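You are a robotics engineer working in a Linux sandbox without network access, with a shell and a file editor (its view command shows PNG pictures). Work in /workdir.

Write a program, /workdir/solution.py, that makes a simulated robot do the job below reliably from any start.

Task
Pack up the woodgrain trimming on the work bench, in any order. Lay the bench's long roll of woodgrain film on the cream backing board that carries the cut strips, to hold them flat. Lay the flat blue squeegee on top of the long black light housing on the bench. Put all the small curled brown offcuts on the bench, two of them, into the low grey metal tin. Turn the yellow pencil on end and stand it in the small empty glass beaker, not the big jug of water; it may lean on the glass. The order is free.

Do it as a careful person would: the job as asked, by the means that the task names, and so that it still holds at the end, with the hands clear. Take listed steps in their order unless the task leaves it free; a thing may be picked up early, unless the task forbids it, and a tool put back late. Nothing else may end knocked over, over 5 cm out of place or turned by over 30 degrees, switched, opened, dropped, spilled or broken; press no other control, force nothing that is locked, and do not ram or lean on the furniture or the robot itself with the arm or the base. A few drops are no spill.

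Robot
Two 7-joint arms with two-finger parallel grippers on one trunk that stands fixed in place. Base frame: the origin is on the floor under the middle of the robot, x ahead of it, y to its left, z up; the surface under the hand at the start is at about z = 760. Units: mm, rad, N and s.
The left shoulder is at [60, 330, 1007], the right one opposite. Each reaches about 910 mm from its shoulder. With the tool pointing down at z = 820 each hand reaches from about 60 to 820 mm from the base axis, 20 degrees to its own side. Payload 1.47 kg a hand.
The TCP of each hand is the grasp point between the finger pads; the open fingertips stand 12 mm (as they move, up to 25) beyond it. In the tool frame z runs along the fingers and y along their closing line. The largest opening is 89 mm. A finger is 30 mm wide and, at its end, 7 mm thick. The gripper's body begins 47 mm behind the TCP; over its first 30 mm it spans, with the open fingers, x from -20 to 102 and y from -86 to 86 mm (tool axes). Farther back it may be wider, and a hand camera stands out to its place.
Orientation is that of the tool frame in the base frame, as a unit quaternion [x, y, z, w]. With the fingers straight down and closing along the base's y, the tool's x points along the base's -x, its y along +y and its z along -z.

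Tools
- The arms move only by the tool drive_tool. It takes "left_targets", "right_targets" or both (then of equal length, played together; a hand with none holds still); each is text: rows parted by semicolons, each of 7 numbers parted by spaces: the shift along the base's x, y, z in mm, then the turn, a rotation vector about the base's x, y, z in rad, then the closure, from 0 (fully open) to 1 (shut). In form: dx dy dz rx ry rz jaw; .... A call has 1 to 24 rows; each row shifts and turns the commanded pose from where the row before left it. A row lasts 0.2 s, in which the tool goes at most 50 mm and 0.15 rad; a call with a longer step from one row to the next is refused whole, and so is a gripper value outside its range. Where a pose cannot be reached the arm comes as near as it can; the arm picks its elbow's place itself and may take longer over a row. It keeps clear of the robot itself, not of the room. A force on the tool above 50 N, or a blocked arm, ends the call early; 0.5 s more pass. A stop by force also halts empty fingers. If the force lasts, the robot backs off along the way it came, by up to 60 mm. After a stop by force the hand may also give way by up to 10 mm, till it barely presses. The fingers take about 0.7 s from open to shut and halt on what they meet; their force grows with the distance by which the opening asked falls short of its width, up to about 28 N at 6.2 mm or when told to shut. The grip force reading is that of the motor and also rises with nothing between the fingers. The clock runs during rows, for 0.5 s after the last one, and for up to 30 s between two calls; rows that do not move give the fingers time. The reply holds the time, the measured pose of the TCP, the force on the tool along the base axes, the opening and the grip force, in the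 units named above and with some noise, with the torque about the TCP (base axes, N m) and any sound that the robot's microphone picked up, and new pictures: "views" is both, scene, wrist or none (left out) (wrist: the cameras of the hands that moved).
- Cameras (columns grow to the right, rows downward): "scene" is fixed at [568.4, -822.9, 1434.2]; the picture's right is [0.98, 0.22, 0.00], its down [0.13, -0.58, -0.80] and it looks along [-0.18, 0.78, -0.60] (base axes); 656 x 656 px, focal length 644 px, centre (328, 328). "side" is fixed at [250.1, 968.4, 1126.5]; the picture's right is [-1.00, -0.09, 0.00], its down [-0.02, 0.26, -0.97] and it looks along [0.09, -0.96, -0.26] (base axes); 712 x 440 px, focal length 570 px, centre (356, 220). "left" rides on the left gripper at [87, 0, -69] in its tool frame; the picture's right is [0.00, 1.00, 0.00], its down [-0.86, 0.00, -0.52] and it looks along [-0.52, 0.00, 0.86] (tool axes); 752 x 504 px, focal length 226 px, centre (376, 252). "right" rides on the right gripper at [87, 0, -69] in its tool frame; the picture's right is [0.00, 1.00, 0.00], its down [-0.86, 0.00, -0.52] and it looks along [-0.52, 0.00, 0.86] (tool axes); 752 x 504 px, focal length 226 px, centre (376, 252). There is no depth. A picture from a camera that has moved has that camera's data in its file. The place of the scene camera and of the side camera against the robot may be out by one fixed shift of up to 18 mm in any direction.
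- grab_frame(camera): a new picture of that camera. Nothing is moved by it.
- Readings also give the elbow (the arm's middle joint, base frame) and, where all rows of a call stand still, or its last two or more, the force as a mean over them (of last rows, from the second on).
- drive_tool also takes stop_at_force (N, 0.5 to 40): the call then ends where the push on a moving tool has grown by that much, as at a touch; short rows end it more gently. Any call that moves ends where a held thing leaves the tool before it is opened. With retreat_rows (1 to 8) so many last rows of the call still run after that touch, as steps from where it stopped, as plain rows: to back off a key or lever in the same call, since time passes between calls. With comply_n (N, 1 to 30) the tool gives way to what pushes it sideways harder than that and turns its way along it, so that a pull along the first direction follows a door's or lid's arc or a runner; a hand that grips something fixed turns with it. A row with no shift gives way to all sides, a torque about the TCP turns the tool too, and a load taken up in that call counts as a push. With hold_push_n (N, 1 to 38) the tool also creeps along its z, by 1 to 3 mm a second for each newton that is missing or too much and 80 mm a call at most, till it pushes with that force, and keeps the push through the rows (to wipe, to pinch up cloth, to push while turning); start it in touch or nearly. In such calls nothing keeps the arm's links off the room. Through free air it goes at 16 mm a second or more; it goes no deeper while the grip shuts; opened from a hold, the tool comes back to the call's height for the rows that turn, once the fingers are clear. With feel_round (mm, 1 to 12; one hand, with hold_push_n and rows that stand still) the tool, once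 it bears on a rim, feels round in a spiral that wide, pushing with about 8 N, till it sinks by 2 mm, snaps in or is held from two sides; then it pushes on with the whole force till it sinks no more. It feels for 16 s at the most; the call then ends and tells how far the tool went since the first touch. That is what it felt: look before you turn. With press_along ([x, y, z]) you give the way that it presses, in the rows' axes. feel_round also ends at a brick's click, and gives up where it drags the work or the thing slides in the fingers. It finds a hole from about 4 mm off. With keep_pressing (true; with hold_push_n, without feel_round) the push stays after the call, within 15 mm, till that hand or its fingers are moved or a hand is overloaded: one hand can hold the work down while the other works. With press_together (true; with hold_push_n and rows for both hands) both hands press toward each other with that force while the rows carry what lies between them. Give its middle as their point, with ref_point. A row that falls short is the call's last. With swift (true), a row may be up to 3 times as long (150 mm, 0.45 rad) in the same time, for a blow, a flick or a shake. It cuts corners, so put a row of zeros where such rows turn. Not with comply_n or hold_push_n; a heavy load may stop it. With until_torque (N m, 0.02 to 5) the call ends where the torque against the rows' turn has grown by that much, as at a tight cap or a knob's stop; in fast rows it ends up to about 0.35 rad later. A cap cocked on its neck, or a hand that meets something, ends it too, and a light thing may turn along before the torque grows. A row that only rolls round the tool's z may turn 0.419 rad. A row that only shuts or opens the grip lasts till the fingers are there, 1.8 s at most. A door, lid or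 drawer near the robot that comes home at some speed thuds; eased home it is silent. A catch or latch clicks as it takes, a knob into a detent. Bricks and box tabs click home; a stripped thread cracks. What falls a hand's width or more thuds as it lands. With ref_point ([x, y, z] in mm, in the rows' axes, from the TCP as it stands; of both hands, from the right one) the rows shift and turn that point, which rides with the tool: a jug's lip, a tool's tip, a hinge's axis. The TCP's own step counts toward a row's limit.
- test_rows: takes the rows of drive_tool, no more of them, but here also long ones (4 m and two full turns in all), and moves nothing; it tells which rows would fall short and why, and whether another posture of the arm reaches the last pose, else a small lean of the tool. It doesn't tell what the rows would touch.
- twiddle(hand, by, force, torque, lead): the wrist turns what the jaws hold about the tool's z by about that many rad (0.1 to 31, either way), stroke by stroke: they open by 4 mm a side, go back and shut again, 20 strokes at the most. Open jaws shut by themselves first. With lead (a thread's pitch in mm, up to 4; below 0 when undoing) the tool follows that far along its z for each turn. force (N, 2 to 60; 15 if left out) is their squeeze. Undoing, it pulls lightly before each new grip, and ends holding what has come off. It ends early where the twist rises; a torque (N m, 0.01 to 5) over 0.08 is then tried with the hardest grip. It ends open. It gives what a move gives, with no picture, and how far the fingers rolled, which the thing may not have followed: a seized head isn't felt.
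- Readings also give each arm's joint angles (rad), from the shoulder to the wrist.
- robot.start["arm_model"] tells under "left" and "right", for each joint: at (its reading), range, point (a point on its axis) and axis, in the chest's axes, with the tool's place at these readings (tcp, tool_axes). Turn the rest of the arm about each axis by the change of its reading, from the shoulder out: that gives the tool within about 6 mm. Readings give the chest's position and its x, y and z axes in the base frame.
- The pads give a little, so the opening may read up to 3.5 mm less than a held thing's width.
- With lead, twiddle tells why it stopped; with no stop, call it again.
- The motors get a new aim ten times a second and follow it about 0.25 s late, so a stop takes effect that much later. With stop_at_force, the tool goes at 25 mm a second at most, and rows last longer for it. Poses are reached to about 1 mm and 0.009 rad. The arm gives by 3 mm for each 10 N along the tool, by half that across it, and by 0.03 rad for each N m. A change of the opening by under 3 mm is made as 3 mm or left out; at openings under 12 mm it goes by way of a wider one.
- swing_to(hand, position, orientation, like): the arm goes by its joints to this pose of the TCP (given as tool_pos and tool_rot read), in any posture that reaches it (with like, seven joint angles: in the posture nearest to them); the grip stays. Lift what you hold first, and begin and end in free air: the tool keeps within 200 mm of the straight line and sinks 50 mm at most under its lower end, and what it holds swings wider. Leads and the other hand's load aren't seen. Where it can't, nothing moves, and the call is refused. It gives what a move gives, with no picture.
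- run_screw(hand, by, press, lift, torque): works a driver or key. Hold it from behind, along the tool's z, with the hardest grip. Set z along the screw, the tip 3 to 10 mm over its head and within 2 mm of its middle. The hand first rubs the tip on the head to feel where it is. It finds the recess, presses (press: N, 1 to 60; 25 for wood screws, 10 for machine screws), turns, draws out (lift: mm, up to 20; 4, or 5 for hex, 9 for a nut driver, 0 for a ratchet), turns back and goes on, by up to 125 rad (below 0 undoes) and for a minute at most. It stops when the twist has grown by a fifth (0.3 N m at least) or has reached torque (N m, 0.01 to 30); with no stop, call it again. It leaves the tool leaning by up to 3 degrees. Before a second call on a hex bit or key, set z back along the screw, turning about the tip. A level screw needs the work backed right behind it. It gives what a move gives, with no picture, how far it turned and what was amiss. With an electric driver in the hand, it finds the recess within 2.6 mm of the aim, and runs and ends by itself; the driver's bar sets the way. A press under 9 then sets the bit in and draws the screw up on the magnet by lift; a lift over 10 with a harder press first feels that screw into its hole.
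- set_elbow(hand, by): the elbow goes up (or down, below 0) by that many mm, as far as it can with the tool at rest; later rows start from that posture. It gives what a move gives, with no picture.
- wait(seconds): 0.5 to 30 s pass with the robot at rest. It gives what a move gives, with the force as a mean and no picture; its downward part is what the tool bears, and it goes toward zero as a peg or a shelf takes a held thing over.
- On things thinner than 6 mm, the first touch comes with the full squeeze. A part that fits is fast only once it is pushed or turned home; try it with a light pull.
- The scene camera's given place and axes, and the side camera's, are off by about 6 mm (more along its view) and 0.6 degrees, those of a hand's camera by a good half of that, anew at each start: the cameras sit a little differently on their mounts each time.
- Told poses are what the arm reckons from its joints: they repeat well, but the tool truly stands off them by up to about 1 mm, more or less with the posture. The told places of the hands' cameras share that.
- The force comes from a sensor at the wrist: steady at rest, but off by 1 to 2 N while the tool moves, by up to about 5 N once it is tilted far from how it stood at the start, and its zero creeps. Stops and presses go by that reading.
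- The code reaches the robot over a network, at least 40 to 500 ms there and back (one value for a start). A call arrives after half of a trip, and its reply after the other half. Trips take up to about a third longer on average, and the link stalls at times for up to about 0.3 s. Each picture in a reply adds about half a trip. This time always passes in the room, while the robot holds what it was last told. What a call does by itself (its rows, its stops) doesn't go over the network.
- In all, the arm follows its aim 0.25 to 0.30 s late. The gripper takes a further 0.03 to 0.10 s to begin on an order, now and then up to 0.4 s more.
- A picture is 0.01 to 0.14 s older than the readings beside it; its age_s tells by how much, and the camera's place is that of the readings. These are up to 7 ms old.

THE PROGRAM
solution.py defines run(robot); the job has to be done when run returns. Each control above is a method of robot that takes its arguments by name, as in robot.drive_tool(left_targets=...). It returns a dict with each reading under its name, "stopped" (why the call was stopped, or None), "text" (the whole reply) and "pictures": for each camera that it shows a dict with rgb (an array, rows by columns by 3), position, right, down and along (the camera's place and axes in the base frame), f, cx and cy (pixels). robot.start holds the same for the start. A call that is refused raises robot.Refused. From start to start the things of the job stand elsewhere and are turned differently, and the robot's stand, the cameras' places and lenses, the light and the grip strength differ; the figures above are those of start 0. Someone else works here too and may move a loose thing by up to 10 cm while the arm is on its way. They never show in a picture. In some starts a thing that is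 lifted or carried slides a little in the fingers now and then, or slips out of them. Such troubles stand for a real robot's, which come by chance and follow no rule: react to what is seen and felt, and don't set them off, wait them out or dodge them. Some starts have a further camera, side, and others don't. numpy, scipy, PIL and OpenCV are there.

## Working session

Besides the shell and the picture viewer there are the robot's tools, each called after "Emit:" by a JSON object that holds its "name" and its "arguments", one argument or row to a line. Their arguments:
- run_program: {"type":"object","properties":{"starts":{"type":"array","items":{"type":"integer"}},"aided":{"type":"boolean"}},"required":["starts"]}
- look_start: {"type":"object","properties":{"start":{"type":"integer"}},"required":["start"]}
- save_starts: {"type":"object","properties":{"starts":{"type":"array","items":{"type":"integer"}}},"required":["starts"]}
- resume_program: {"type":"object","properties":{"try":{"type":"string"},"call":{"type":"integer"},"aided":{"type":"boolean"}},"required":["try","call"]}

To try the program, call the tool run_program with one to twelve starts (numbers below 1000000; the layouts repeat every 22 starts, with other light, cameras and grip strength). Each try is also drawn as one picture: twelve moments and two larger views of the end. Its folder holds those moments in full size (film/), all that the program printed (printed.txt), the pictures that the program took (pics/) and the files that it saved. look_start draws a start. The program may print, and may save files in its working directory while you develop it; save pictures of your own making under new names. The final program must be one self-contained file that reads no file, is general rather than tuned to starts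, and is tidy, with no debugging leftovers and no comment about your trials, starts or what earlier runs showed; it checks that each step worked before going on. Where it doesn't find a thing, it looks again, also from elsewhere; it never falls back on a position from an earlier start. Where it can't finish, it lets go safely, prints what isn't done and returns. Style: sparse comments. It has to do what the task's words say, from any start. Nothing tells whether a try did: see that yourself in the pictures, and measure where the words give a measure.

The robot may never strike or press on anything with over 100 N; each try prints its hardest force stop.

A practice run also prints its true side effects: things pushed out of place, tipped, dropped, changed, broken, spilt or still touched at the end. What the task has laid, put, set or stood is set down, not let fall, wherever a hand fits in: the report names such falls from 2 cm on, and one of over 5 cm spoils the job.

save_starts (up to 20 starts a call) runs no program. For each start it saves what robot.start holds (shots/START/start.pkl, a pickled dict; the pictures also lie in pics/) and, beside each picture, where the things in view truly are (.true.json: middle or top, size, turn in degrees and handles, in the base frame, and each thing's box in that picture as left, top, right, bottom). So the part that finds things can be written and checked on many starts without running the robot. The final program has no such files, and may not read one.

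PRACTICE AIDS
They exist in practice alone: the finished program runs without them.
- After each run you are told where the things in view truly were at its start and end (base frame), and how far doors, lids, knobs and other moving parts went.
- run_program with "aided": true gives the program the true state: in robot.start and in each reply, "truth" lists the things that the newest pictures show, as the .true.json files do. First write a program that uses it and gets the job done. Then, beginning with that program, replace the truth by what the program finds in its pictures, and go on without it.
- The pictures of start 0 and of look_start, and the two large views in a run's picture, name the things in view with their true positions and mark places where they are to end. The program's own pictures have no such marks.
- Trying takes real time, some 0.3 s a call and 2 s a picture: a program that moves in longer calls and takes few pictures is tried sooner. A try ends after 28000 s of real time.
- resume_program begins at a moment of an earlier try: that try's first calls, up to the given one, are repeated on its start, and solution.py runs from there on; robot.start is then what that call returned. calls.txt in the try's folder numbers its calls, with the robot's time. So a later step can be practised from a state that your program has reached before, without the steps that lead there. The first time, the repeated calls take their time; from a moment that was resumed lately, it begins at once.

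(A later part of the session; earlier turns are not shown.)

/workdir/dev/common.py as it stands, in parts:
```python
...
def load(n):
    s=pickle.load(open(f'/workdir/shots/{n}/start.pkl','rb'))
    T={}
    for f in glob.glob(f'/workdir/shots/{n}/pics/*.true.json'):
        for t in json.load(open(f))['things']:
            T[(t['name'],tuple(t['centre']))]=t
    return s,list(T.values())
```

```bash
cd /workdir/dev/src && wc -l *.py && cat a_head.py c_arm.py
```

```text
  127 a_head.py
   41 aided.py
  145 c_arm.py
   87 d_plan.py
  172 e_job.py
   29 exp1.py
   76 hooks.py
  677 total
"""Pack up the woodgrain trimming: roll, squeegee, two offcuts and the pencil.

Things are found with the hand cameras by fitting their known shapes to colour evidence.
A tool pose is (x, y, z, heading, tilt) in mm and degrees: the heading is where the hand's
camera side points, and a positive tilt leans the fingers that way.
"""
import itertools
from dataclasses import dataclass, replace

import cv2
import numpy as np
from scipy.optimize import least_squares
from scipy.spatial.transform import Rotation

BENCH = 760.0
TRAVEL_Z = 1000.0
FULL_GAP = 88.8
PAD_HALF = 14.7

# length, width, height
SIZE = {
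    'board': (560, 160, 4.5),
    'housing': (460, 120, 50),
    'tin': (84, 84, 50),
    'beaker': (71, 71, 95),
    'roll': (450, 42, 42),
    'squeegee': (100, 70, 16),
    'offcut': (32, 17, 17),
    'pencil': (172, 7.5, 7.5),
}
ROUND = ('tin', 'beaker')
HOME = {'roll': 'board', 'squeegee': 'housing', 'offcut': 'tin', 'pencil': 'beaker'}


class Setback(Exception):
    """A step did not work out; it can be tried again after a new look."""


def wrap(angle, period=360.0):
    return (angle + period / 2) % period - period / 2


def direction(heading):
    return np.array([np.cos(np.radians(heading)), np.sin(np.radians(heading)), 0.0])


def bearing(vector):
    return np.degrees(np.arctan2(vector[1], vector[0]))


def tool_axes(pose):
    level, up = direction(pose[3]), np.array([0.0, 0.0, 1.0])
    cos, sin = np.cos(np.radians(pose[4])), np.sin(np.radians(pose[4]))
    x, z = cos * level + sin * up, sin * level - cos * up
    return np.column_stack([x, [level[1], -level[0], 0.0], z])


def pose_for(tool_point, target, heading, tilt):
    """The pose that brings a point of the tool frame to the target."""
    pose = np.array([0.0, 0.0, 0.0, heading, tilt])
    pose[:3] = target - tool_axes(pose) @ tool_point
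    return pose


def at_height(pose, z):
    return np.array([pose[0], pose[1], z, pose[3], pose[4]])


def raised(pose, by):
    return at_height(pose, pose[2] + by)


def between(start, end, step, turn):
    change = end - start
    count = max(np.linalg.norm(change[:3]) / step, np.hypot(change[3], change[4]) / turn, 1)
    return np.linspace(start, end, int(np.ceil(count)) + 1)[1:]


def tip_reach(gap):
    return np.interp(gap, [0, 13, 27, 44, 67, 78, 89], [24.6, 25.3, 25.4, 24.0, 19.7, 16.6, 12.6])


@dataclass(eq=False)
class Thing:
    kind: str
    x: float
    y: float
    yaw: float = 0.0
    z: float = BENCH
    quality: float = 0.0

    @property
    def foot(self):
        return np.array([self.x, self.y, self.z])

    @property
    def top(self):
        return self.z + SIZE[self.kind][2]

    @property
    def axes(self):
        return np.column_stack([direction(self.yaw), direction(self.yaw + 90), [0, 0, 1]])

    def local(self, points):
        return (points - self.foot) @ self.axes

    def world(self, points):
        return np.asarray(points) @ self.axes.T + self.foot

    def outside(self, points):
        """Level distance of points from the outline, negative inside."""
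        length, width, _ = SIZE[self.kind]
        flat = np.abs(self.local(points)[..., :2])
        if self.kind in ROUND:
            return np.linalg.norm(flat, axis=-1) - length / 2
        over = flat - [length / 2, width / 2]
        return np.linalg.norm(np.maximum(over, 0), axis=-1) + np.minimum(over.max(axis=-1), 0)

    def distance(self, points):
        side, above = self.outside(points), points[..., 2] - self.top
        return (np.hypot(np.maximum(side, 0), np.maximum(above, 0))
                + np.minimum(np.maximum(side, above), 0))

    def shift_from(self, other):
        """How far any part of it lies from where the other sighting has it."""
        turn = 0 if self.kind in ROUND else np.radians(abs(wrap(self.yaw - other.yaw, 180)))
        return np.hypot(self.x - other.x, self.y - other.y) + turn * SIZE[self.kind][0] / 2


class Arm:
    def __init__(self, robot, name):
        self.robot, self.name = robot, name
        self.side = 1 if name == 'left' else -1
        start = robot.start
        self.shoulder = np.add(start['chest position'], start['arm_model'][name]['point'][1])
        self.camera = Camera(name)
        self.gap = FULL_GAP
        self.held = None
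        self.note(start, -180.0 * self.side)

    def note(self, reply, near_heading):
        self.axes = Rotation.from_quat(reply[self.name + '_tool_rot']).as_matrix()
        heading = np.degrees(np.arctan2(self.axes[0, 1], -self.axes[1, 1]))
        tilt = np.degrees(np.arctan2(self.axes[2, 0], -self.axes[2, 2]))
        heading = near_heading + wrap(heading - near_heading)
        self.pose = np.array([*reply[self.name + '_tool_pos'], heading, tilt])
        self.opening = reply[self.name + '_opening']
        self.force = np.array(reply[self.name + '_ft_force'])
        self.torque = np.array(reply[self.name + '_ft_torque'])

    def outward(self, point):
        return bearing(np.asarray(point)[:2] - self.shoulder[:2])

    def unwound(self, pose):
        """The same pose, with the heading that the last joint can turn to."""
        outward = self.outward(pose)
        return np.array([*pose[:3], outward + wrap(pose[3] - outward), pose[4]])

    def wrist(self, pose):
        along = tool_axes(pose)[:, 2]
        behind = pose[:3] - 247 * along
        out = behind - self.shoulder
        out -= along * (out @ along)
        return behind - 76 * out / max(np.linalg.norm(out), 1e-6)

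    def strain(self, pose):
        """A cost that grows as the arm nears the ends of its reach or of its last joint."""
        span = np.linalg.norm(self.wrist(pose) - self.shoulder)
        if not 150 < span < 636:
            return np.inf
        twist = abs(pose[3] - self.outward(pose))
        return (max(span - 600, 0) + max(220 - span, 0)) / 3 + max(twist - 100, 0) / 4

    def rows(self, poses):
        place, axes, rows = self.pose[:3], self.axes, []
        for pose in poses:
            turn = Rotation.from_matrix(tool_axes(pose) @ axes.T).as_rotvec()
            values = [*(pose[:3] - place), *turn, 1 - self.gap / FULL_GAP]
            rows.append(' '.join(f'{value:.5f}' for value in values))
            place, axes = pose[:3], tool_axes(pose)
        return {self.name + '_targets': ';'.join(rows)}

    def reaches(self, path):
        legs = zip([self.pose, *path], path)
        poses = np.vstack([between(a, b, 1000, 50) for a, b in legs])
        try:
            return 'fall short' not in self.robot.test_rows(**self.rows(poses))['text']
        except self.robot.Refused:
            return False

    def drive(self, poses, **options):
        reply = self.robot.drive_tool(**self.rows(poses), **options)
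        self.note(reply, (self.pose[3] + poses[-1][3]) / 2)
        if self.held and not self.holding():
            kind, self.held = self.held.kind, None
            raise Setback(f'the {kind} slipped out of the fingers')
        return reply['stopped']

    def holding(self):
        return abs(self.opening - SIZE[self.held.kind][1]) < 4.5

    def go(self, *path, step=40):
        for goal in path:
            while True:
                poses = between(self.pose, goal, step, step / 6)
                stopped = self.drive(poses[:24])
                miss = self.pose - poses[:24][-1]
                if stopped or np.linalg.norm(miss[:3]) > 8 or np.abs(miss[3:]).max() > 4:
                    raise Setback(f'the {self.name} arm did not arrive ({stopped})')
                if len(poses) <= 24:
                    break

    def feel(self, goal, force):
        """Go slowly till the goal or a touch; returns how far above the goal it ends."""
        distance = np.linalg.norm(goal[:3] - self.pose[:3])
        self.drive(between(self.pose, goal, max(3, distance / 23), 5), stop_at_force=force)
        return self.pose[2] - goal[2]

    def grip(self, gap):
        self.gap = float(np.clip(gap, 0, FULL_GAP))
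        self.drive([self.pose])

    def rest(self, seconds=0.5):
        self.note(self.robot.wait(seconds=seconds), self.pose[3])

    def look(self):
        picture = self.robot.grab_frame(camera=self.name)['pictures'][self.name]
        return View(self.camera, picture, self.pose[:3], self.axes, self.opening)

    def spheres(self, pose, gap, load=None):
        """The hand, its wrist and its load as rows of x, y, z and radius."""
        tip = tip_reach(gap)
        parts = [(x, side * (gap / 2 + out), tip - back, radius)
                 for side in (-1, 1) for x in (-11.5, -4, 4, 11.5)
                 for out, back, radius in ((3.5, 3.5, 3.5), (6, 22, 6.5), (7, 40, 8))]
        parts += [(0, side * y, z, radius) for side in (-1, 1)
                  for y, z, radius in ((gap / 3 + 38, -52, 17), (22, -75, 30), (12, -115, 36))]
        parts += [(-40, 0, -104, 28), (87, 0, -72, 24), (55, 0, -108, 18),
                  (0, 0, -155, 45), (0, 0, -205, 55)]
        parts = np.vstack([parts, load]) if load is not None else np.array(parts)
        parts[:, :3] = parts[:, :3] @ tool_axes(pose).T + pose[:3]
        return np.vstack([parts, [*self.wrist(pose), 60]])


def clearance(spheres, things):
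    gaps = [(thing.distance(spheres[:, :3]) - spheres[:, 3]).min() for thing in things]
    return min(gaps, default=np.inf)


@dataclass
class Hold:
    """How a thing sits in the hand: its middle in the tool frame, and the tool's tilt
    at which it lies level."""
    kind: str
    middle: np.ndarray
    tilt: float

    def point(self, along, up=0.0):
        cos, sin = np.cos(np.radians(self.tilt)), np.sin(np.radians(self.tilt))
        return self.middle + along * np.array([cos, 0, sin]) + up * np.array([sin, 0, -cos])

    @property
    def foot(self):
        return self.point(0, -SIZE[self.kind][2] / 2)

    @property
    def spheres(self):
        length, width, height = SIZE[self.kind]
        reach = (length - height) / 2
        return np.array([[*(self.point(along) + [0, across, 0]), height / 2]
                         for along in np.linspace(-reach, reach, 2 + int(length / 30))
                         for across in {(height - width) / 2, 0, (width - height) / 2}])
```

```bash
cd /workdir/dev/src && cat d_plan.py e_job.py aided.py hooks.py
```

```text
# Ways to take each thing, as (cost, value): the tool's tilt, how far behind the
# thing's middle it is gripped, and the opening with which the fingers come down.
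TILTS = {'roll': [(0, 0)],
         'squeegee': [(0, 0), (8, 15), (14, 25), (22, 35), (36, 45)],
         'offcut': [(0, 0), (25, 20)],
         'pencil': [(0, 32), (8, 45), (12, 18)]}
GRIP_POINTS = {'roll': [(0, 0), (20, 20), (20, -20)],
               'squeegee': [(0, 0), (8, 12)],
               'offcut': [(0, 0), (10, 8), (10, -8)],
               'pencil': [(0, 52), (6, 64), (10, 38)]}
OPENINGS = {'roll': [(0, 84), (8, 64)],
            'squeegee': [(0, FULL_GAP), (10, 81)],
            'offcut': [(0, 44), (8, 29)],
            'pencil': [(0, 34), (8, 20)]}
TIP_HEIGHT = {'roll': 7.0, 'squeegee': 0.7, 'offcut': 1.5, 'pencil': 0.3}
HOVER = {'roll': 130, 'squeegee': 75, 'offcut': 70, 'pencil': 75}
SET_DOWN_FORCE = {'roll': 10, 'squeegee': 4, 'offcut': 3, 'pencil': 3}
PENCIL_LEAN = 16.0
LIFT = {'roll': 45, 'squeegee': 30, 'offcut': 28, 'pencil': 22}


@dataclass
class Grasp:
    arm: Arm
    tilt: float
    behind: float
    gap: float
    heading: float

    def on(self, thing):
        """The tool's pose for gripping the thing, and the hold that results."""
        heading = self.heading + wrap(thing.yaw - self.heading, 180)
        tilt = np.radians(self.tilt)
        corner = np.array([-PAD_HALF, 0, tip_reach(SIZE[thing.kind][1])])
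        patch = min(PAD_HALF, 2 / max(np.tan(tilt), 1e-6))
        target = thing.foot - (self.behind + patch) * direction(heading)
        target[2] += TIP_HEIGHT[thing.kind]
        pose = pose_for(corner, target, heading, self.tilt)
        middle = (thing.foot + [0, 0, SIZE[thing.kind][2] / 2] - pose[:3]) @ tool_axes(pose)
        return pose, Hold(thing.kind, middle, self.tilt)


@dataclass
class Drop:
    cost: float
    pose: np.ndarray
    hover: np.ndarray


def drops(arm, hold, home):
    """Poses from which the held thing can be let go on or in its home."""
    outward = arm.outward(home.foot)
    found = []

    def add(cost, point, target, heading, tilt, rise):
        pose = arm.unwound(pose_for(point, target, heading, tilt))
        hover = raised(pose, rise)
        found.append(Drop(cost + max(arm.strain(pose), arm.strain(hover)), pose, hover))

    if home.kind == 'board':
        for flip in (0, 180):
            add(0, hold.foot, home.world([0, -15, SIZE['board'][2]]), home.yaw + flip, hold.tilt, 41)
    elif home.kind == 'housing':
        across = outward + wrap(home.yaw + 90 - outward, 180)
        turns = [(0, across - 90), (0, across + 90), (3, across), (5, outward)]
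        for along, (cost, heading) in itertools.product((0, 40, -40, 80, -80, 125, -125), turns):
            target = home.world([along, 0, SIZE['housing'][2]])
            add(cost + abs(along) / 6, hold.foot, target, heading, hold.tilt, 35)
    elif home.kind == 'tin':
        for tilt, turn in [(0, 0), (0, 60), (0, -60), (8, 0), (15, 0), (22, 0)]:
            slope = np.tan(np.radians(tilt))
            floor = 5 + 40 * slope
            corner = np.array([-PAD_HALF, 0, tip_reach(17)])
            target = home.foot + [0, 0, floor] + (18 * slope - PAD_HALF) * direction(outward + turn)
            add(tilt + abs(turn) / 30, corner, target, outward + turn, tilt, 68 - floor)
    elif home.kind == 'beaker':
        middle = bearing(np.array([420.0, 60.0]) - home.foot[:2])
        for turn in (0, 25, -25, 50, -50):
            target = home.foot + [0, 0, 5] + 13 * direction(middle + turn)
            tip = hold.point(SIZE['pencil'][0] / 2)
            add(abs(turn) / 8, tip, target, middle + turn, hold.tilt - 90 + PENCIL_LEAN, 112)
    else:
        add(0, hold.foot, home.foot, home.yaw, hold.tilt, 20)
        add(0, hold.foot, home.foot, home.yaw + 180, hold.tilt, 20)
    return sorted((drop for drop in found if np.isfinite(drop.cost)), key=lambda drop: drop.cost)


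class Job:
    def __init__(self, robot):
        self.robot = robot
        self.arms = [Arm(robot, 'left'), Arm(robot, 'right')]
        self.eyes = Eyes()
        self.fixtures = {}
        self.loose = []
        self.placed = []

    def others(self, *left_out):
        things = [*self.fixtures.values(), *self.loose, *self.placed]
        return [thing for thing in things if all(thing is not other for other in left_out)]

    # Moving about

    def way_to(self, arm, goal):
        """A path for the empty hand: up, over at a safe height and down."""
        if np.linalg.norm(goal[:2] - arm.pose[:2]) < 40 and np.abs(goal - arm.pose)[3:].max() < 20:
            return [goal]
        path = [at_height(goal, max(goal[2], TRAVEL_Z))]
        if arm.pose[2] < TRAVEL_Z - 15:
            back = max(np.linalg.norm(arm.wrist(at_height(arm.pose, TRAVEL_Z)) - arm.shoulder) - 590, 0)
            up = at_height(arm.pose, TRAVEL_Z)
            up[:3] -= back * direction(arm.outward(arm.pose))
            path.insert(0, up)
        return path + [goal] * int(goal[2] < TRAVEL_Z)

    def station(self, arm, x, y, z, heading):
        arm.go(*self.way_to(arm, arm.unwound(np.array([x, y, z, heading, 0.0]))))

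    def park(self, arm):
        if arm.pose[1] * arm.side < 600 or arm.pose[2] < 1060:
            self.station(arm, 260, 630 * arm.side, 1080, 0)

    def take_over(self, arm):
        for other in self.arms:
            if other is not arm:
                self.park(other)

    # Looking

    def survey(self):
        views = []
        for arm in self.arms:
            self.take_over(arm)
            for x, y, heading in ((400, 90, -160), (560, 60, -90), (340, 290, 0)):
                self.station(arm, x, y * arm.side, 1030, heading * arm.side)
                views.append(arm.look())
        return views

    # Planning

    def grasps(self, thing, home):
        """Ways to take the thing that are clear of its neighbours, cheapest first."""
        kind, others, found = thing.kind, self.others(thing), []
        choices = itertools.product(self.arms, (0, 180), TILTS[kind], GRIP_POINTS[kind], OPENINGS[kind])
        for arm, flip, *picked in choices:
            costs, values = zip(*picked)
            heading = arm.unwound([*thing.foot, thing.yaw + flip, 0])[3]
            grasp = Grasp(arm, *values, heading)
            pose, hold = grasp.on(thing)
            strain = max(arm.strain(pose), arm.strain(raised(pose, HOVER[kind])))
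            ends = drops(arm, hold, home) if np.isfinite(strain) else []
            room = clearance(arm.spheres(pose, grasp.gap), others) if ends else -1
            if room > 0:
                cost = sum(costs) + strain + ends[0].cost + 5 * max(8 - room, 0)
                found.append((cost + abs(arm.pose[1]) / 400, grasp, ends))
        return [entry[1:] for entry in sorted(found, key=lambda entry: entry[0])]

    def choose(self, thing, home):
        tried = set()
        for grasp, ends in self.grasps(thing, home):
            key = (grasp.arm.name, grasp.heading, grasp.tilt)
            if key in tried:
                continue
            tried.add(key)
            self.take_over(grasp.arm)
            pose, _ = grasp.on(thing)
            there = self.way_to(grasp.arm, raised(pose, HOVER[thing.kind])) + [pose, raised(pose, 50)]
            for drop in ends[:3]:
                if grasp.arm.reaches(there + [drop.hover, drop.pose]):
                    return grasp
        return None

    def route(self, arm, goal, home):
        """The lowest clear way for the held thing to the goal, bent round what is in between."""
        load, others, best = arm.held.spheres, self.others(), (np.inf, None)
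        board = self.fixtures['board']
        sideways = direction(bearing(goal - arm.pose) + 90)
        far = np.linalg.norm(goal[:2] - arm.pose[:2]) > 150
        for bend, lift in itertools.product((0, 70, -70, 140, -140) if far else (0,), range(0, 200, 12)):
            if lift + abs(bend) / 6 >= best[0]:
                continue
            first = raised(arm.pose, lift)
            last = at_height(goal, max(goal[2], first[2]))
            path = [first, last]
            if bend:
                path.insert(1, (first + last) / 2 + [*(bend * sideways), 0, 0])
            poses = np.vstack([between(a, b, 20, 10) for a, b in zip(path, path[1:])])
            spheres = np.vstack([arm.spheres(pose, arm.opening, load) for pose in poses])
            room = min(clearance(spheres, others), (spheres[:, 2] - spheres[:, 3]).min() - BENCH)
            if room < 11 or not np.isfinite(max(arm.strain(pose) for pose in path)):
                continue
            cost = lift + abs(bend) / 6 + 100 * np.mean(poses[:, 0] < board.x - 300)
            if arm.held.kind in ('offcut', 'pencil'):
                cost += 150 * np.mean(board.outside(poses[:, :3]) < 30)
            if cost < best[0]:
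                best = (cost, path)
        return best[1]

    # Picking and placing

    def pick(self, thing, home):
        grasp = self.choose(thing, home)
        if grasp is None:
            return None
        arm = grasp.arm
        arm.gap = FULL_GAP
        pose, hold = grasp.on(thing)
        arm.go(*self.way_to(arm, raised(pose, HOVER[thing.kind])))
        self.confirm(thing, arm.look(), 25)
        pose, hold = grasp.on(thing)
        arm.gap = grasp.gap
        arm.go(raised(pose, SIZE[thing.kind][2] + 12), step=25)
        self.confirm(thing, arm.look(), 12)
        pose, hold = grasp.on(thing)
        arm.go(raised(pose, SIZE[thing.kind][2] + 4), step=10)
        if arm.feel(pose, 4) > 4:
            raise Setback(f'the fingers met something above the {thing.kind}')
        arm.grip(SIZE[thing.kind][1] - 8)
        arm.held = hold
        if not arm.holding():
            arm.held = None
            raise Setback(f'the fingers closed to {arm.opening:.0f} mm on the {thing.kind}')
        self.loose.remove(thing)
        arm.go(raised(arm.pose, LIFT[thing.kind]), step=8)
        return arm

    def carry(self, arm, home):
        for drop in drops(arm, arm.held, home)[:8]:
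            goal = drop.hover.copy()
            if home.kind == 'beaker':
                goal[:3] += 80 * direction(goal[3])
            path = self.route(arm, goal, home)
            if path and arm.reaches(path + [at_height(drop.pose, path[-1][2]), drop.pose]):
                arm.go(*path[int(path[0][2] - arm.pose[2] < 1):], step=25)
                return drop
        raise Setback(f'no way to the {home.kind}')

    def place(self, arm, home):
        kind = arm.held.kind
        drop = self.carry(arm, home)
        arm.look()
        arm.go(at_height(drop.pose, arm.pose[2]), step=20)
        short = arm.feel(raised(drop.pose, -3 if home.kind not in ROUND else 0), SET_DOWN_FORCE[kind])
        print('short', kind, short)
        arm.look()
        arm.held = None
        if kind == 'roll':
            for gap in (47, 51, 55): arm.grip(gap)
        arm.grip(SIZE[kind][1] + {'offcut': 7, 'pencil': 18}.get(kind, 50))
        arm.rest()
        if kind == 'pencil':
            away = arm.pose.copy()
            away[:3] -= 60 * arm.axes[:, 2]
            arm.go(away, raised(away, 60), step=15)
        else:
            arm.go(raised(arm.pose, HOVER[kind]), step=15)
        arm.grip(FULL_GAP)
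        arm.look()

class Camera:
    def __init__(s,name): s.name=name
class View:
    def __init__(s,camera,picture,tcp,axes,opening): pass
class Eyes: pass
def confirm(self,thing,view,tol):
    c=[t for t in truth_things() if t.kind==thing.kind]
    t=min(c,key=lambda t:t.shift_from(thing))
    d=t.shift_from(thing)
    thing.x,thing.y,thing.yaw=t.x,t.y,t.yaw
    if d>tol: raise Setback(f'{thing.kind} moved by {d:.0f}')
Job.confirm=confirm
def run(robot):
    job=Job(robot)
    job.survey()
    def refresh():
        T=truth_things()
        job.fixtures={t.kind:t for t in T if t.kind in HOME.values()}
        job.loose=[];job.placed=[]
        for t in T:
            if t.kind in HOME:
                (job.placed if job.fixtures[HOME[t.kind]].outside(t.foot)<0 else job.loose).append(t)
        job.loose.sort(key=lambda t:list(HOME).index(t.kind))
    for k in range(12):
        refresh()
        if not job.loose: break
        t=job.loose[0]
        try:
            arm=job.pick(t,job.fixtures[HOME[t.kind]])
            if arm is None: print('NO PLAN',t); TRUTH.pop(t.key); continue
            arm.look()
            job.place(arm,job.fixtures[HOME[t.kind]])
        except Setback as e:
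            print('SETBACK',e)
            for arm in job.arms:
                if arm.pose[2]<990:
                    if arm.held: return
                    arm.grip(max(arm.gap,arm.opening+10)); arm.go(*job.way_to(arm,at_height(arm.pose,1000))); arm.grip(FULL_GAP); arm.look()
    for arm in job.arms: job.park(arm)
    job.survey()

import pickle as _pk, time as _tm
NAMES={'roll of teak film':'roll','waxed backing board':'board','felt-edged squeegee':'squeegee','bare light housing':'housing','curled offcut':'offcut','scrap tin':'tin','pencil':'pencil','lab beaker':'beaker'}
TRUTH={}
def to_thing(t):
    k=NAMES[t['name']]; x,y,_=t['centre']; yaw=t['yaw']
    if k=='offcut': yaw+=90
    if k=='roll':
        x+=5*np.sin(np.radians(yaw)); y-=5*np.cos(np.radians(yaw))
    return Thing(k,x,y,yaw,BENCH if t['foot_top_z'][0]<763 else t['foot_top_z'][0])
def truth_things():
    out=[]
    for key,t in TRUTH.items():
        th=to_thing(t); th.key=key; out.append(th)
    return out
class Spy:
    def __init__(s,r):
        s.r=r; s.start=r.start; s.Refused=r.Refused; s.last=r.start; s.pics=[]; s.n=0; s.t=0; s.f=open('trace.txt','w')
        s.absorb(r.start,'start',{})
    def absorb(s,r,name,kw):
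        if 'time_s' in r: s.last=r; s.t=r['time_s']
        T=[t for t in (r.get('truth') or []) if t['name'] in NAMES]
        offs=[t for t in T if t['name']=='curled offcut']
        new={t['name']:t for t in T if t['name']!='curled offcut'}
        if len(offs)==2:
            if 'o0' in TRUTH and 'o1' in TRUTH:
                d=lambda a,b:np.linalg.norm(np.subtract(a['centre'],b['centre']))
                if min(d(offs[0],TRUTH['o1']),d(offs[1],TRUTH['o0']))<min(d(offs[0],TRUTH['o0']),d(offs[1],TRUTH['o1'])): offs=offs[::-1]
            new['o0'],new['o1']=offs
        elif len(offs)==1:
            ks=[k for k in('o0','o1') if k in TRUTH]
            k=min(ks,key=lambda k:np.linalg.norm(np.subtract(TRUTH[k]['centre'],offs[0]['centre']))) if ks else 'o0'
            if ks and np.linalg.norm(np.subtract(TRUTH[k]['centre'],offs[0]['centre']))>2 and len(ks)==2:
                hp=[np.array(s.last[h+'_tool_pos']) for h in('left','right')]
                k=getattr(s,'moving',k)
            new[k]=offs[0]
        ch=''
        for k,t in new.items():
            o=TRUTH.get(k)
            if o is not None and (np.linalg.norm(np.subtract(o['centre'],t['centre']))>1.5 or abs(wrap(o['yaw']-t['yaw']))>1.5 or abs(o['tilt']-t['tilt'])>1.5):
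                ch+=f" | {NAMES[t['name']]} {t['centre']} y{t['yaw']} t{t['tilt']}"
                if k in('o0','o1'): s.moving=k
                for hh in('left','right'):
                    rel=(np.array(t['centre'])-s.last[hh+'_tool_pos'])@Rotation.from_quat(s.last[hh+'_tool_rot']).as_matrix()
                    if np.linalg.norm(rel)<100: ch+=f' rel{np.round(rel).astype(int).tolist()}'
            TRUTH[k]=t
        h='left' if 'left_targets' in kw else 'right' if 'right_targets' in kw else kw.get('camera','')
        line=f'{s.n} {s.t:.1f} {name} {h}'
        if name=='drive_tool':
            R=Rotation.from_quat(r[h+'_tool_rot']).as_matrix()
            line+=f" {r[h+'_tool_pos']} h{np.degrees(np.arctan2(R[0,1],-R[1,1])):.0f} t{np.degrees(np.arctan2(R[2,0],-R[2,2])):.0f} o{r[h+'_opening']} F{r[h+'_ft_force']} T{r[h+'_ft_torque']} q{np.round(r[h+'_joint angles'],1).tolist()}"
            if r['stopped']: line+=' STOP '+r['stopped'][:150]
            extra=[k for k in r if 'sound' in k or 'micro' in k or 'heard' in k]
            for k in extra: line+=f' {k}: {r[k]}'
        if name=='test_rows': line+=' '+r['text'][:200]
        if name=='grab_frame': line+=f' pic{len(s.pics)}'
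        print(line+ch,file=s.f,flush=True)
        for c,p in (r.get('pictures') or {}).items():
            if c in('left','right'):
                q=dict(p); q['rgb']=cv2.imencode('.png',p['rgb'],[cv2.IMWRITE_PNG_COMPRESSION,1])[1]
                s.pics.append(dict(cam=c,pic=q,call=s.n,t=s.t,truth=r.get('truth'),known=dict(TRUTH),pos=s.last[c+'_tool_pos'],rot=s.last[c+'_tool_rot'],opening=s.last[c+'_opening']))
    def __getattr__(s,name):
        def f(**kw):
            s.n+=1
            r=getattr(s.r,name)(**kw); s.absorb(r,name,kw); return r
        return f
_run=run
_print=print
def run(robot):
    spy=Spy(robot)
    def p(*a,**k):
        if 'file' in k: return _print(*a,**k)
        _print(*a); _print('#',*a,file=spy.f,flush=True)
    globals()['print']=p
    try: _run(spy)
    finally: _pk.dump(spy.pics,open('pics.pkl','wb'))
```

```bash
cd /workdir && ls . dev runs && cat dev/common.py dev/runlib.py dev/mont.py dev/show.py dev/tr.sh && python3 -c "
import sys; sys.path.insert(0,'dev')
from common import *
s,t=load(0)
print(s.keys())
print(s['arm_model']['left'])
print(s['text'][:1500])
"
```

```text
.:
dev
pics
runs
shots
solution.py
start0

dev:
base.py
common.py
m0.jpg
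m1.jpg
m2.jpg
m3.jpg
mont.py
runlib.py
show.py
src
tr.sh

runs:
003_start0
004_start0
005_start0
006_start1
007_start13
007_start15
007_start17
007_start19
007_start2
007_start3
007_start5
007_start8
import pickle, json, glob, numpy as np, cv2, os
def load(n):
    s=pickle.load(open(f'/workdir/shots/{n}/start.pkl','rb'))
    T={}
    for f in glob.glob(f'/workdir/shots/{n}/pics/*.true.json'):
        for t in json.load(open(f))['things']:
            T[(t['name'],tuple(t['centre']))]=t
    return s,list(T.values())
import pickle,cv2,numpy as np,glob
def pics(run):
    d=glob.glob(f'/workdir/runs/{int(run):03d}_*')[0]
    P=pickle.load(open(d+'/pics.pkl','rb'))
    for p in P: p['pic']['rgb']=cv2.imdecode(p['pic']['rgb'],1)
    return P
import cv2,numpy as np,sys
def mont(ims,cols,path,scale=1.0):
    h=max(i.shape[0] for i in ims); w=max(i.shape[1] for i in ims)
    rows=-(-len(ims)//cols); M=np.zeros((rows*h,cols*w,3),np.uint8)
    for k,i in enumerate(ims):
        if i.ndim==2: i=np.dstack([i]*3)
        M[k//cols*h:k//cols*h+i.shape[0],k%cols*w:k%cols*w+i.shape[1]]=i
    if scale!=1: M=cv2.resize(M,None,fx=scale,fy=scale,interpolation=cv2.INTER_AREA if scale<1 else cv2.INTER_CUBIC)
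    cv2.imwrite(path,M[:,:,::-1],[1,92])
import sys
from runlib import *; from mont import *
P=pics(sys.argv[1]); ims=[]
idx=[int(a) for a in sys.argv[2].split(',')]
for i in idx:
    im=P[i]['pic']['rgb'].copy(); cv2.putText(im,str(i),(5,25),0,0.9,(0,255,0),2); ims.append(im)
mont(ims,int(sys.argv[3]) if len(sys.argv)>3 else 2,'m0.jpg',float(sys.argv[4]) if len(sys.argv)>4 else 1.0)
#!/bin/bash
# tr.sh run_start pattern before after
grep -E -B${3:-3} -A${4:-1} "$2" /workdir/runs/$1/trace.txt | sed -E -e 's/ T\[[^]]*\]//' -e 's/STOP stopped in (row [0-9]+) \((left|right) hand\): the force on the tool changed.*(along as t[a-z ]*|lies on the row[^|]*)/STOP-F /' -e 's/drive_tool/drv/' -e 's/\.0([],])/\1/g' | ( [ -n "$Q" ] && cat || sed -E 's/ q\[[^]]*\]//' ) | cut -c1-${W:-260}
dict_keys(['stopped', 'text', 'time_s', 'left_tool_pos', 'left_tool_rot', 'left_ft_force', 'left_ft_torque', 'left_opening', 'left_gripper_force', 'left_joint angles', 'left_elbow', 'right_tool_pos', 'right_tool_rot', 'right_ft_force', 'right_ft_torque', 'right_opening', 'right_gripper_force', 'right_joint angles', 'right_elbow', 'chest position', 'chest axes', 'pictures', 'arm_model'])
{'at': [1.10706, -0.38851, -0.40998, 1.96594, -0.15184, 1.53519, -2.4117], 'range': [[-3.05433, 3.05433], [-2.02458, 2.05949], [-3.05433, 3.05433], [-0.05236, 3.15905], [-3.05433, 3.05433], [-1.65806, 3.10669], [-3.05433, 3.05433]], 'point': [[60.0, 330.0, 0.0], [60.0, 330.0, 0.0], [10.4, 429.3, 271.2], [49.0, 398.8, 289.4], [313.9, 177.4, 353.7], [313.9, 177.4, 353.7], [370.5, 126.7, 256.7]], 'axis': [[0.0, 0.0, -1.0], [0.8944, 0.4473, 0.0], [0.1694, -0.3387, -0.9255], [0.6553, 0.7402, -0.151], [-0.7446, 0.6665, 0.0357], [0.6669, 0.7451, 0.0002], [0.0, -0.0003, 1.0]], 'slides': [False, False, False, False, False, False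, False], 'tcp': [370.5, 126.7, 106.9], 'tool_axes': [[-1.0, 0.0002, 0.0], [0.0002, 1.0, 0.0003], [0.0, 0.0003, -1.0]]}
time_s: 0.0
left_tool_pos: [370.5, 126.4, 1114.0]
left_tool_rot: [0.0, 1.0, 0.0, 0.0]
left_ft_force: [0.0, 0.0, 0.0]
left_ft_torque: [0.0, 0.0, 0.0]
left_opening: 88.8
left_gripper_force: 0.0
left_joint angles: [1.107, -0.389, -0.41, 1.965, -0.152, 1.536, -2.412]
left_elbow: [48.9, 398.9, 1296.0]
right_tool_pos: [374.8, -111.9, 1153.9]
right_tool_rot: [0.0, 1.0, 0.0, -0.001]
right_ft_force: [0.0, 0.0, 0.0]
right_ft_torque: [0.0, 0.0, 0.0]
right_opening: 88.8
right_gripper_force: 0.0
right_joint angles: [0.99, -0.295, -0.305, 1.789, -0.087, 1.635, -2.45]
right_elbow: [52.1, -370.1, 1302.1]
chest position: [-0.1, 0.0, 1007.0]
chest axes: [[1.0, -0.0002, 0.0], [0.0002, 1.0, 0.0], [0.0, 0.0, 1.0]]
```

View /workdir/start0/pics/000_scene.png

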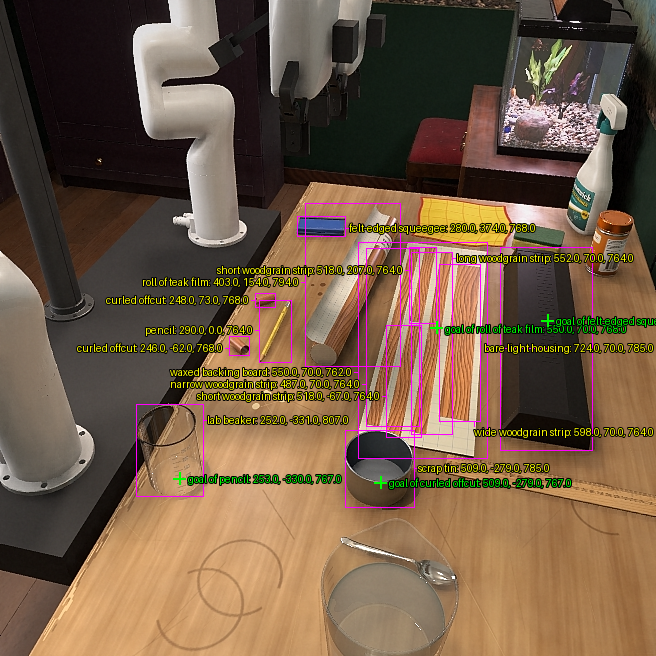

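```bash
cd /workdir/dev && cat > runlib.py <<'E'
import pickle,cv2,numpy as np,glob
def pics(run):
    run=str(run)
    if '_' in run:
        a,b=run.split('_'); d=f'/workdir/runs/{int(a):03d}_start{b}'
    else: d=glob.glob(f'/workdir/runs/{int(run):03d}_*')[0]
    P=pickle.load(open(d+'/pics.pkl','rb'))
    for p in P: p['pic']['rgb']=cv2.imdecode(p['pic']['rgb'],1)
    return P
E
python3 -c "
from runlib import *
P=pics('7_5')
for i,p in enumerate(P): print(i,p['cam'],p['call'],p['pos'],p['opening'])
print(P[0]['pic'].keys())
"; python3 show.py 7_5 0,1,2,3,4,5,6,7 2 1.0
```

```text
0 right 0 [377.2, -104.8, 1136.1] 88.7
1 left 0 [355.0, 165.7, 1148.6] 88.7
2 left 4 [399.7, 90.9, 1030.4] 88.7
3 left 6 [559.7, 59.1, 1029.9] 88.7
4 left 8 [340.1, 291.1, 1029.7] 88.7
5 right 11 [402.1, -89.4, 1029.7] 88.7
6 right 13 [559.6, -60.7, 1030.2] 88.7
7 right 15 [339.2, -289.5, 1029.6] 88.7
8 right 19 [384.3, 149.4, 921.4] 88.7
9 right 21 [383.6, 150.0, 844.7] 84.0
10 right 26 [383.8, 149.7, 835.9] 43.5
11 right 29 [534.8, 20.5, 836.1] 43.5
12 right 32 [534.5, 20.0, 797.0] 43.5
13 right 40 [533.8, 20.1, 923.0] 88.7
14 right 51 [237.5, 261.6, 858.4] 88.7
15 right 53 [237.4, 263.3, 813.1] 88.7
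16 right 58 [237.7, 262.2, 814.8] 69.9
17 right 62 [780.2, -34.5, 869.3] 69.9
18 right 65 [779.9, -34.8, 833.4] 69.9
19 right 70 [779.5, -34.8, 907.9] 88.7
20 left 76 [290.6, 402.9, 857.0] 88.7
21 left 78 [290.9, 402.9, 816.0] 44.5
22 left 83 [291.8, 403.4, 814.9] 16.3
23 left 87 [336.6, -219.0, 853.9] 16.3
24 left 90 [335.8, -219.6, 791.1] 16.3
25 left 95 [335.5, -219.0, 859.7] 88.7
26 left 100 [446.1, -77.0, 856.7] 88.7
27 left 102 [444.4, -77.5, 815.2] 44.5
28 left 107 [445.5, -76.9, 814.3] 16.3
29 left 111 [335.7, -219.1, 853.6] 16.3
30 left 114 [336.9, -218.0, 807.0] 16.3
31 left 119 [336.7, -218.5, 877.0] 88.7
32 left 124 [312.8, 94.1, 863.4] 88.7
33 left 126 [311.4, 92.3, 810.0] 33.6
34 left 131 [311.1, 93.2, 810.5] 7.6
35 left 136 [289.4, -293.7, 1019.7] 7.6
36 left 139 [260.2, -368.9, 908.2] 7.6
37 left 145 [275.0, -331.3, 1011.3] 88.7
38 left 149 [400.2, 89.8, 1029.5] 88.7
39 left 151 [558.6, 60.4, 1029.5] 88.7
40 left 153 [339.8, 289.9, 1029.9] 88.7
41 right 157 [400.0, -89.3, 1030.4] 88.7
42 right 159 [559.3, -59.5, 1029.7] 88.7
43 right 161 [339.6, -291.6, 1030.2] 88.7
dict_keys(['position', 'right', 'down', 'along', 'f', 'cx', 'cy', 'age_s', 'rgb'])
```

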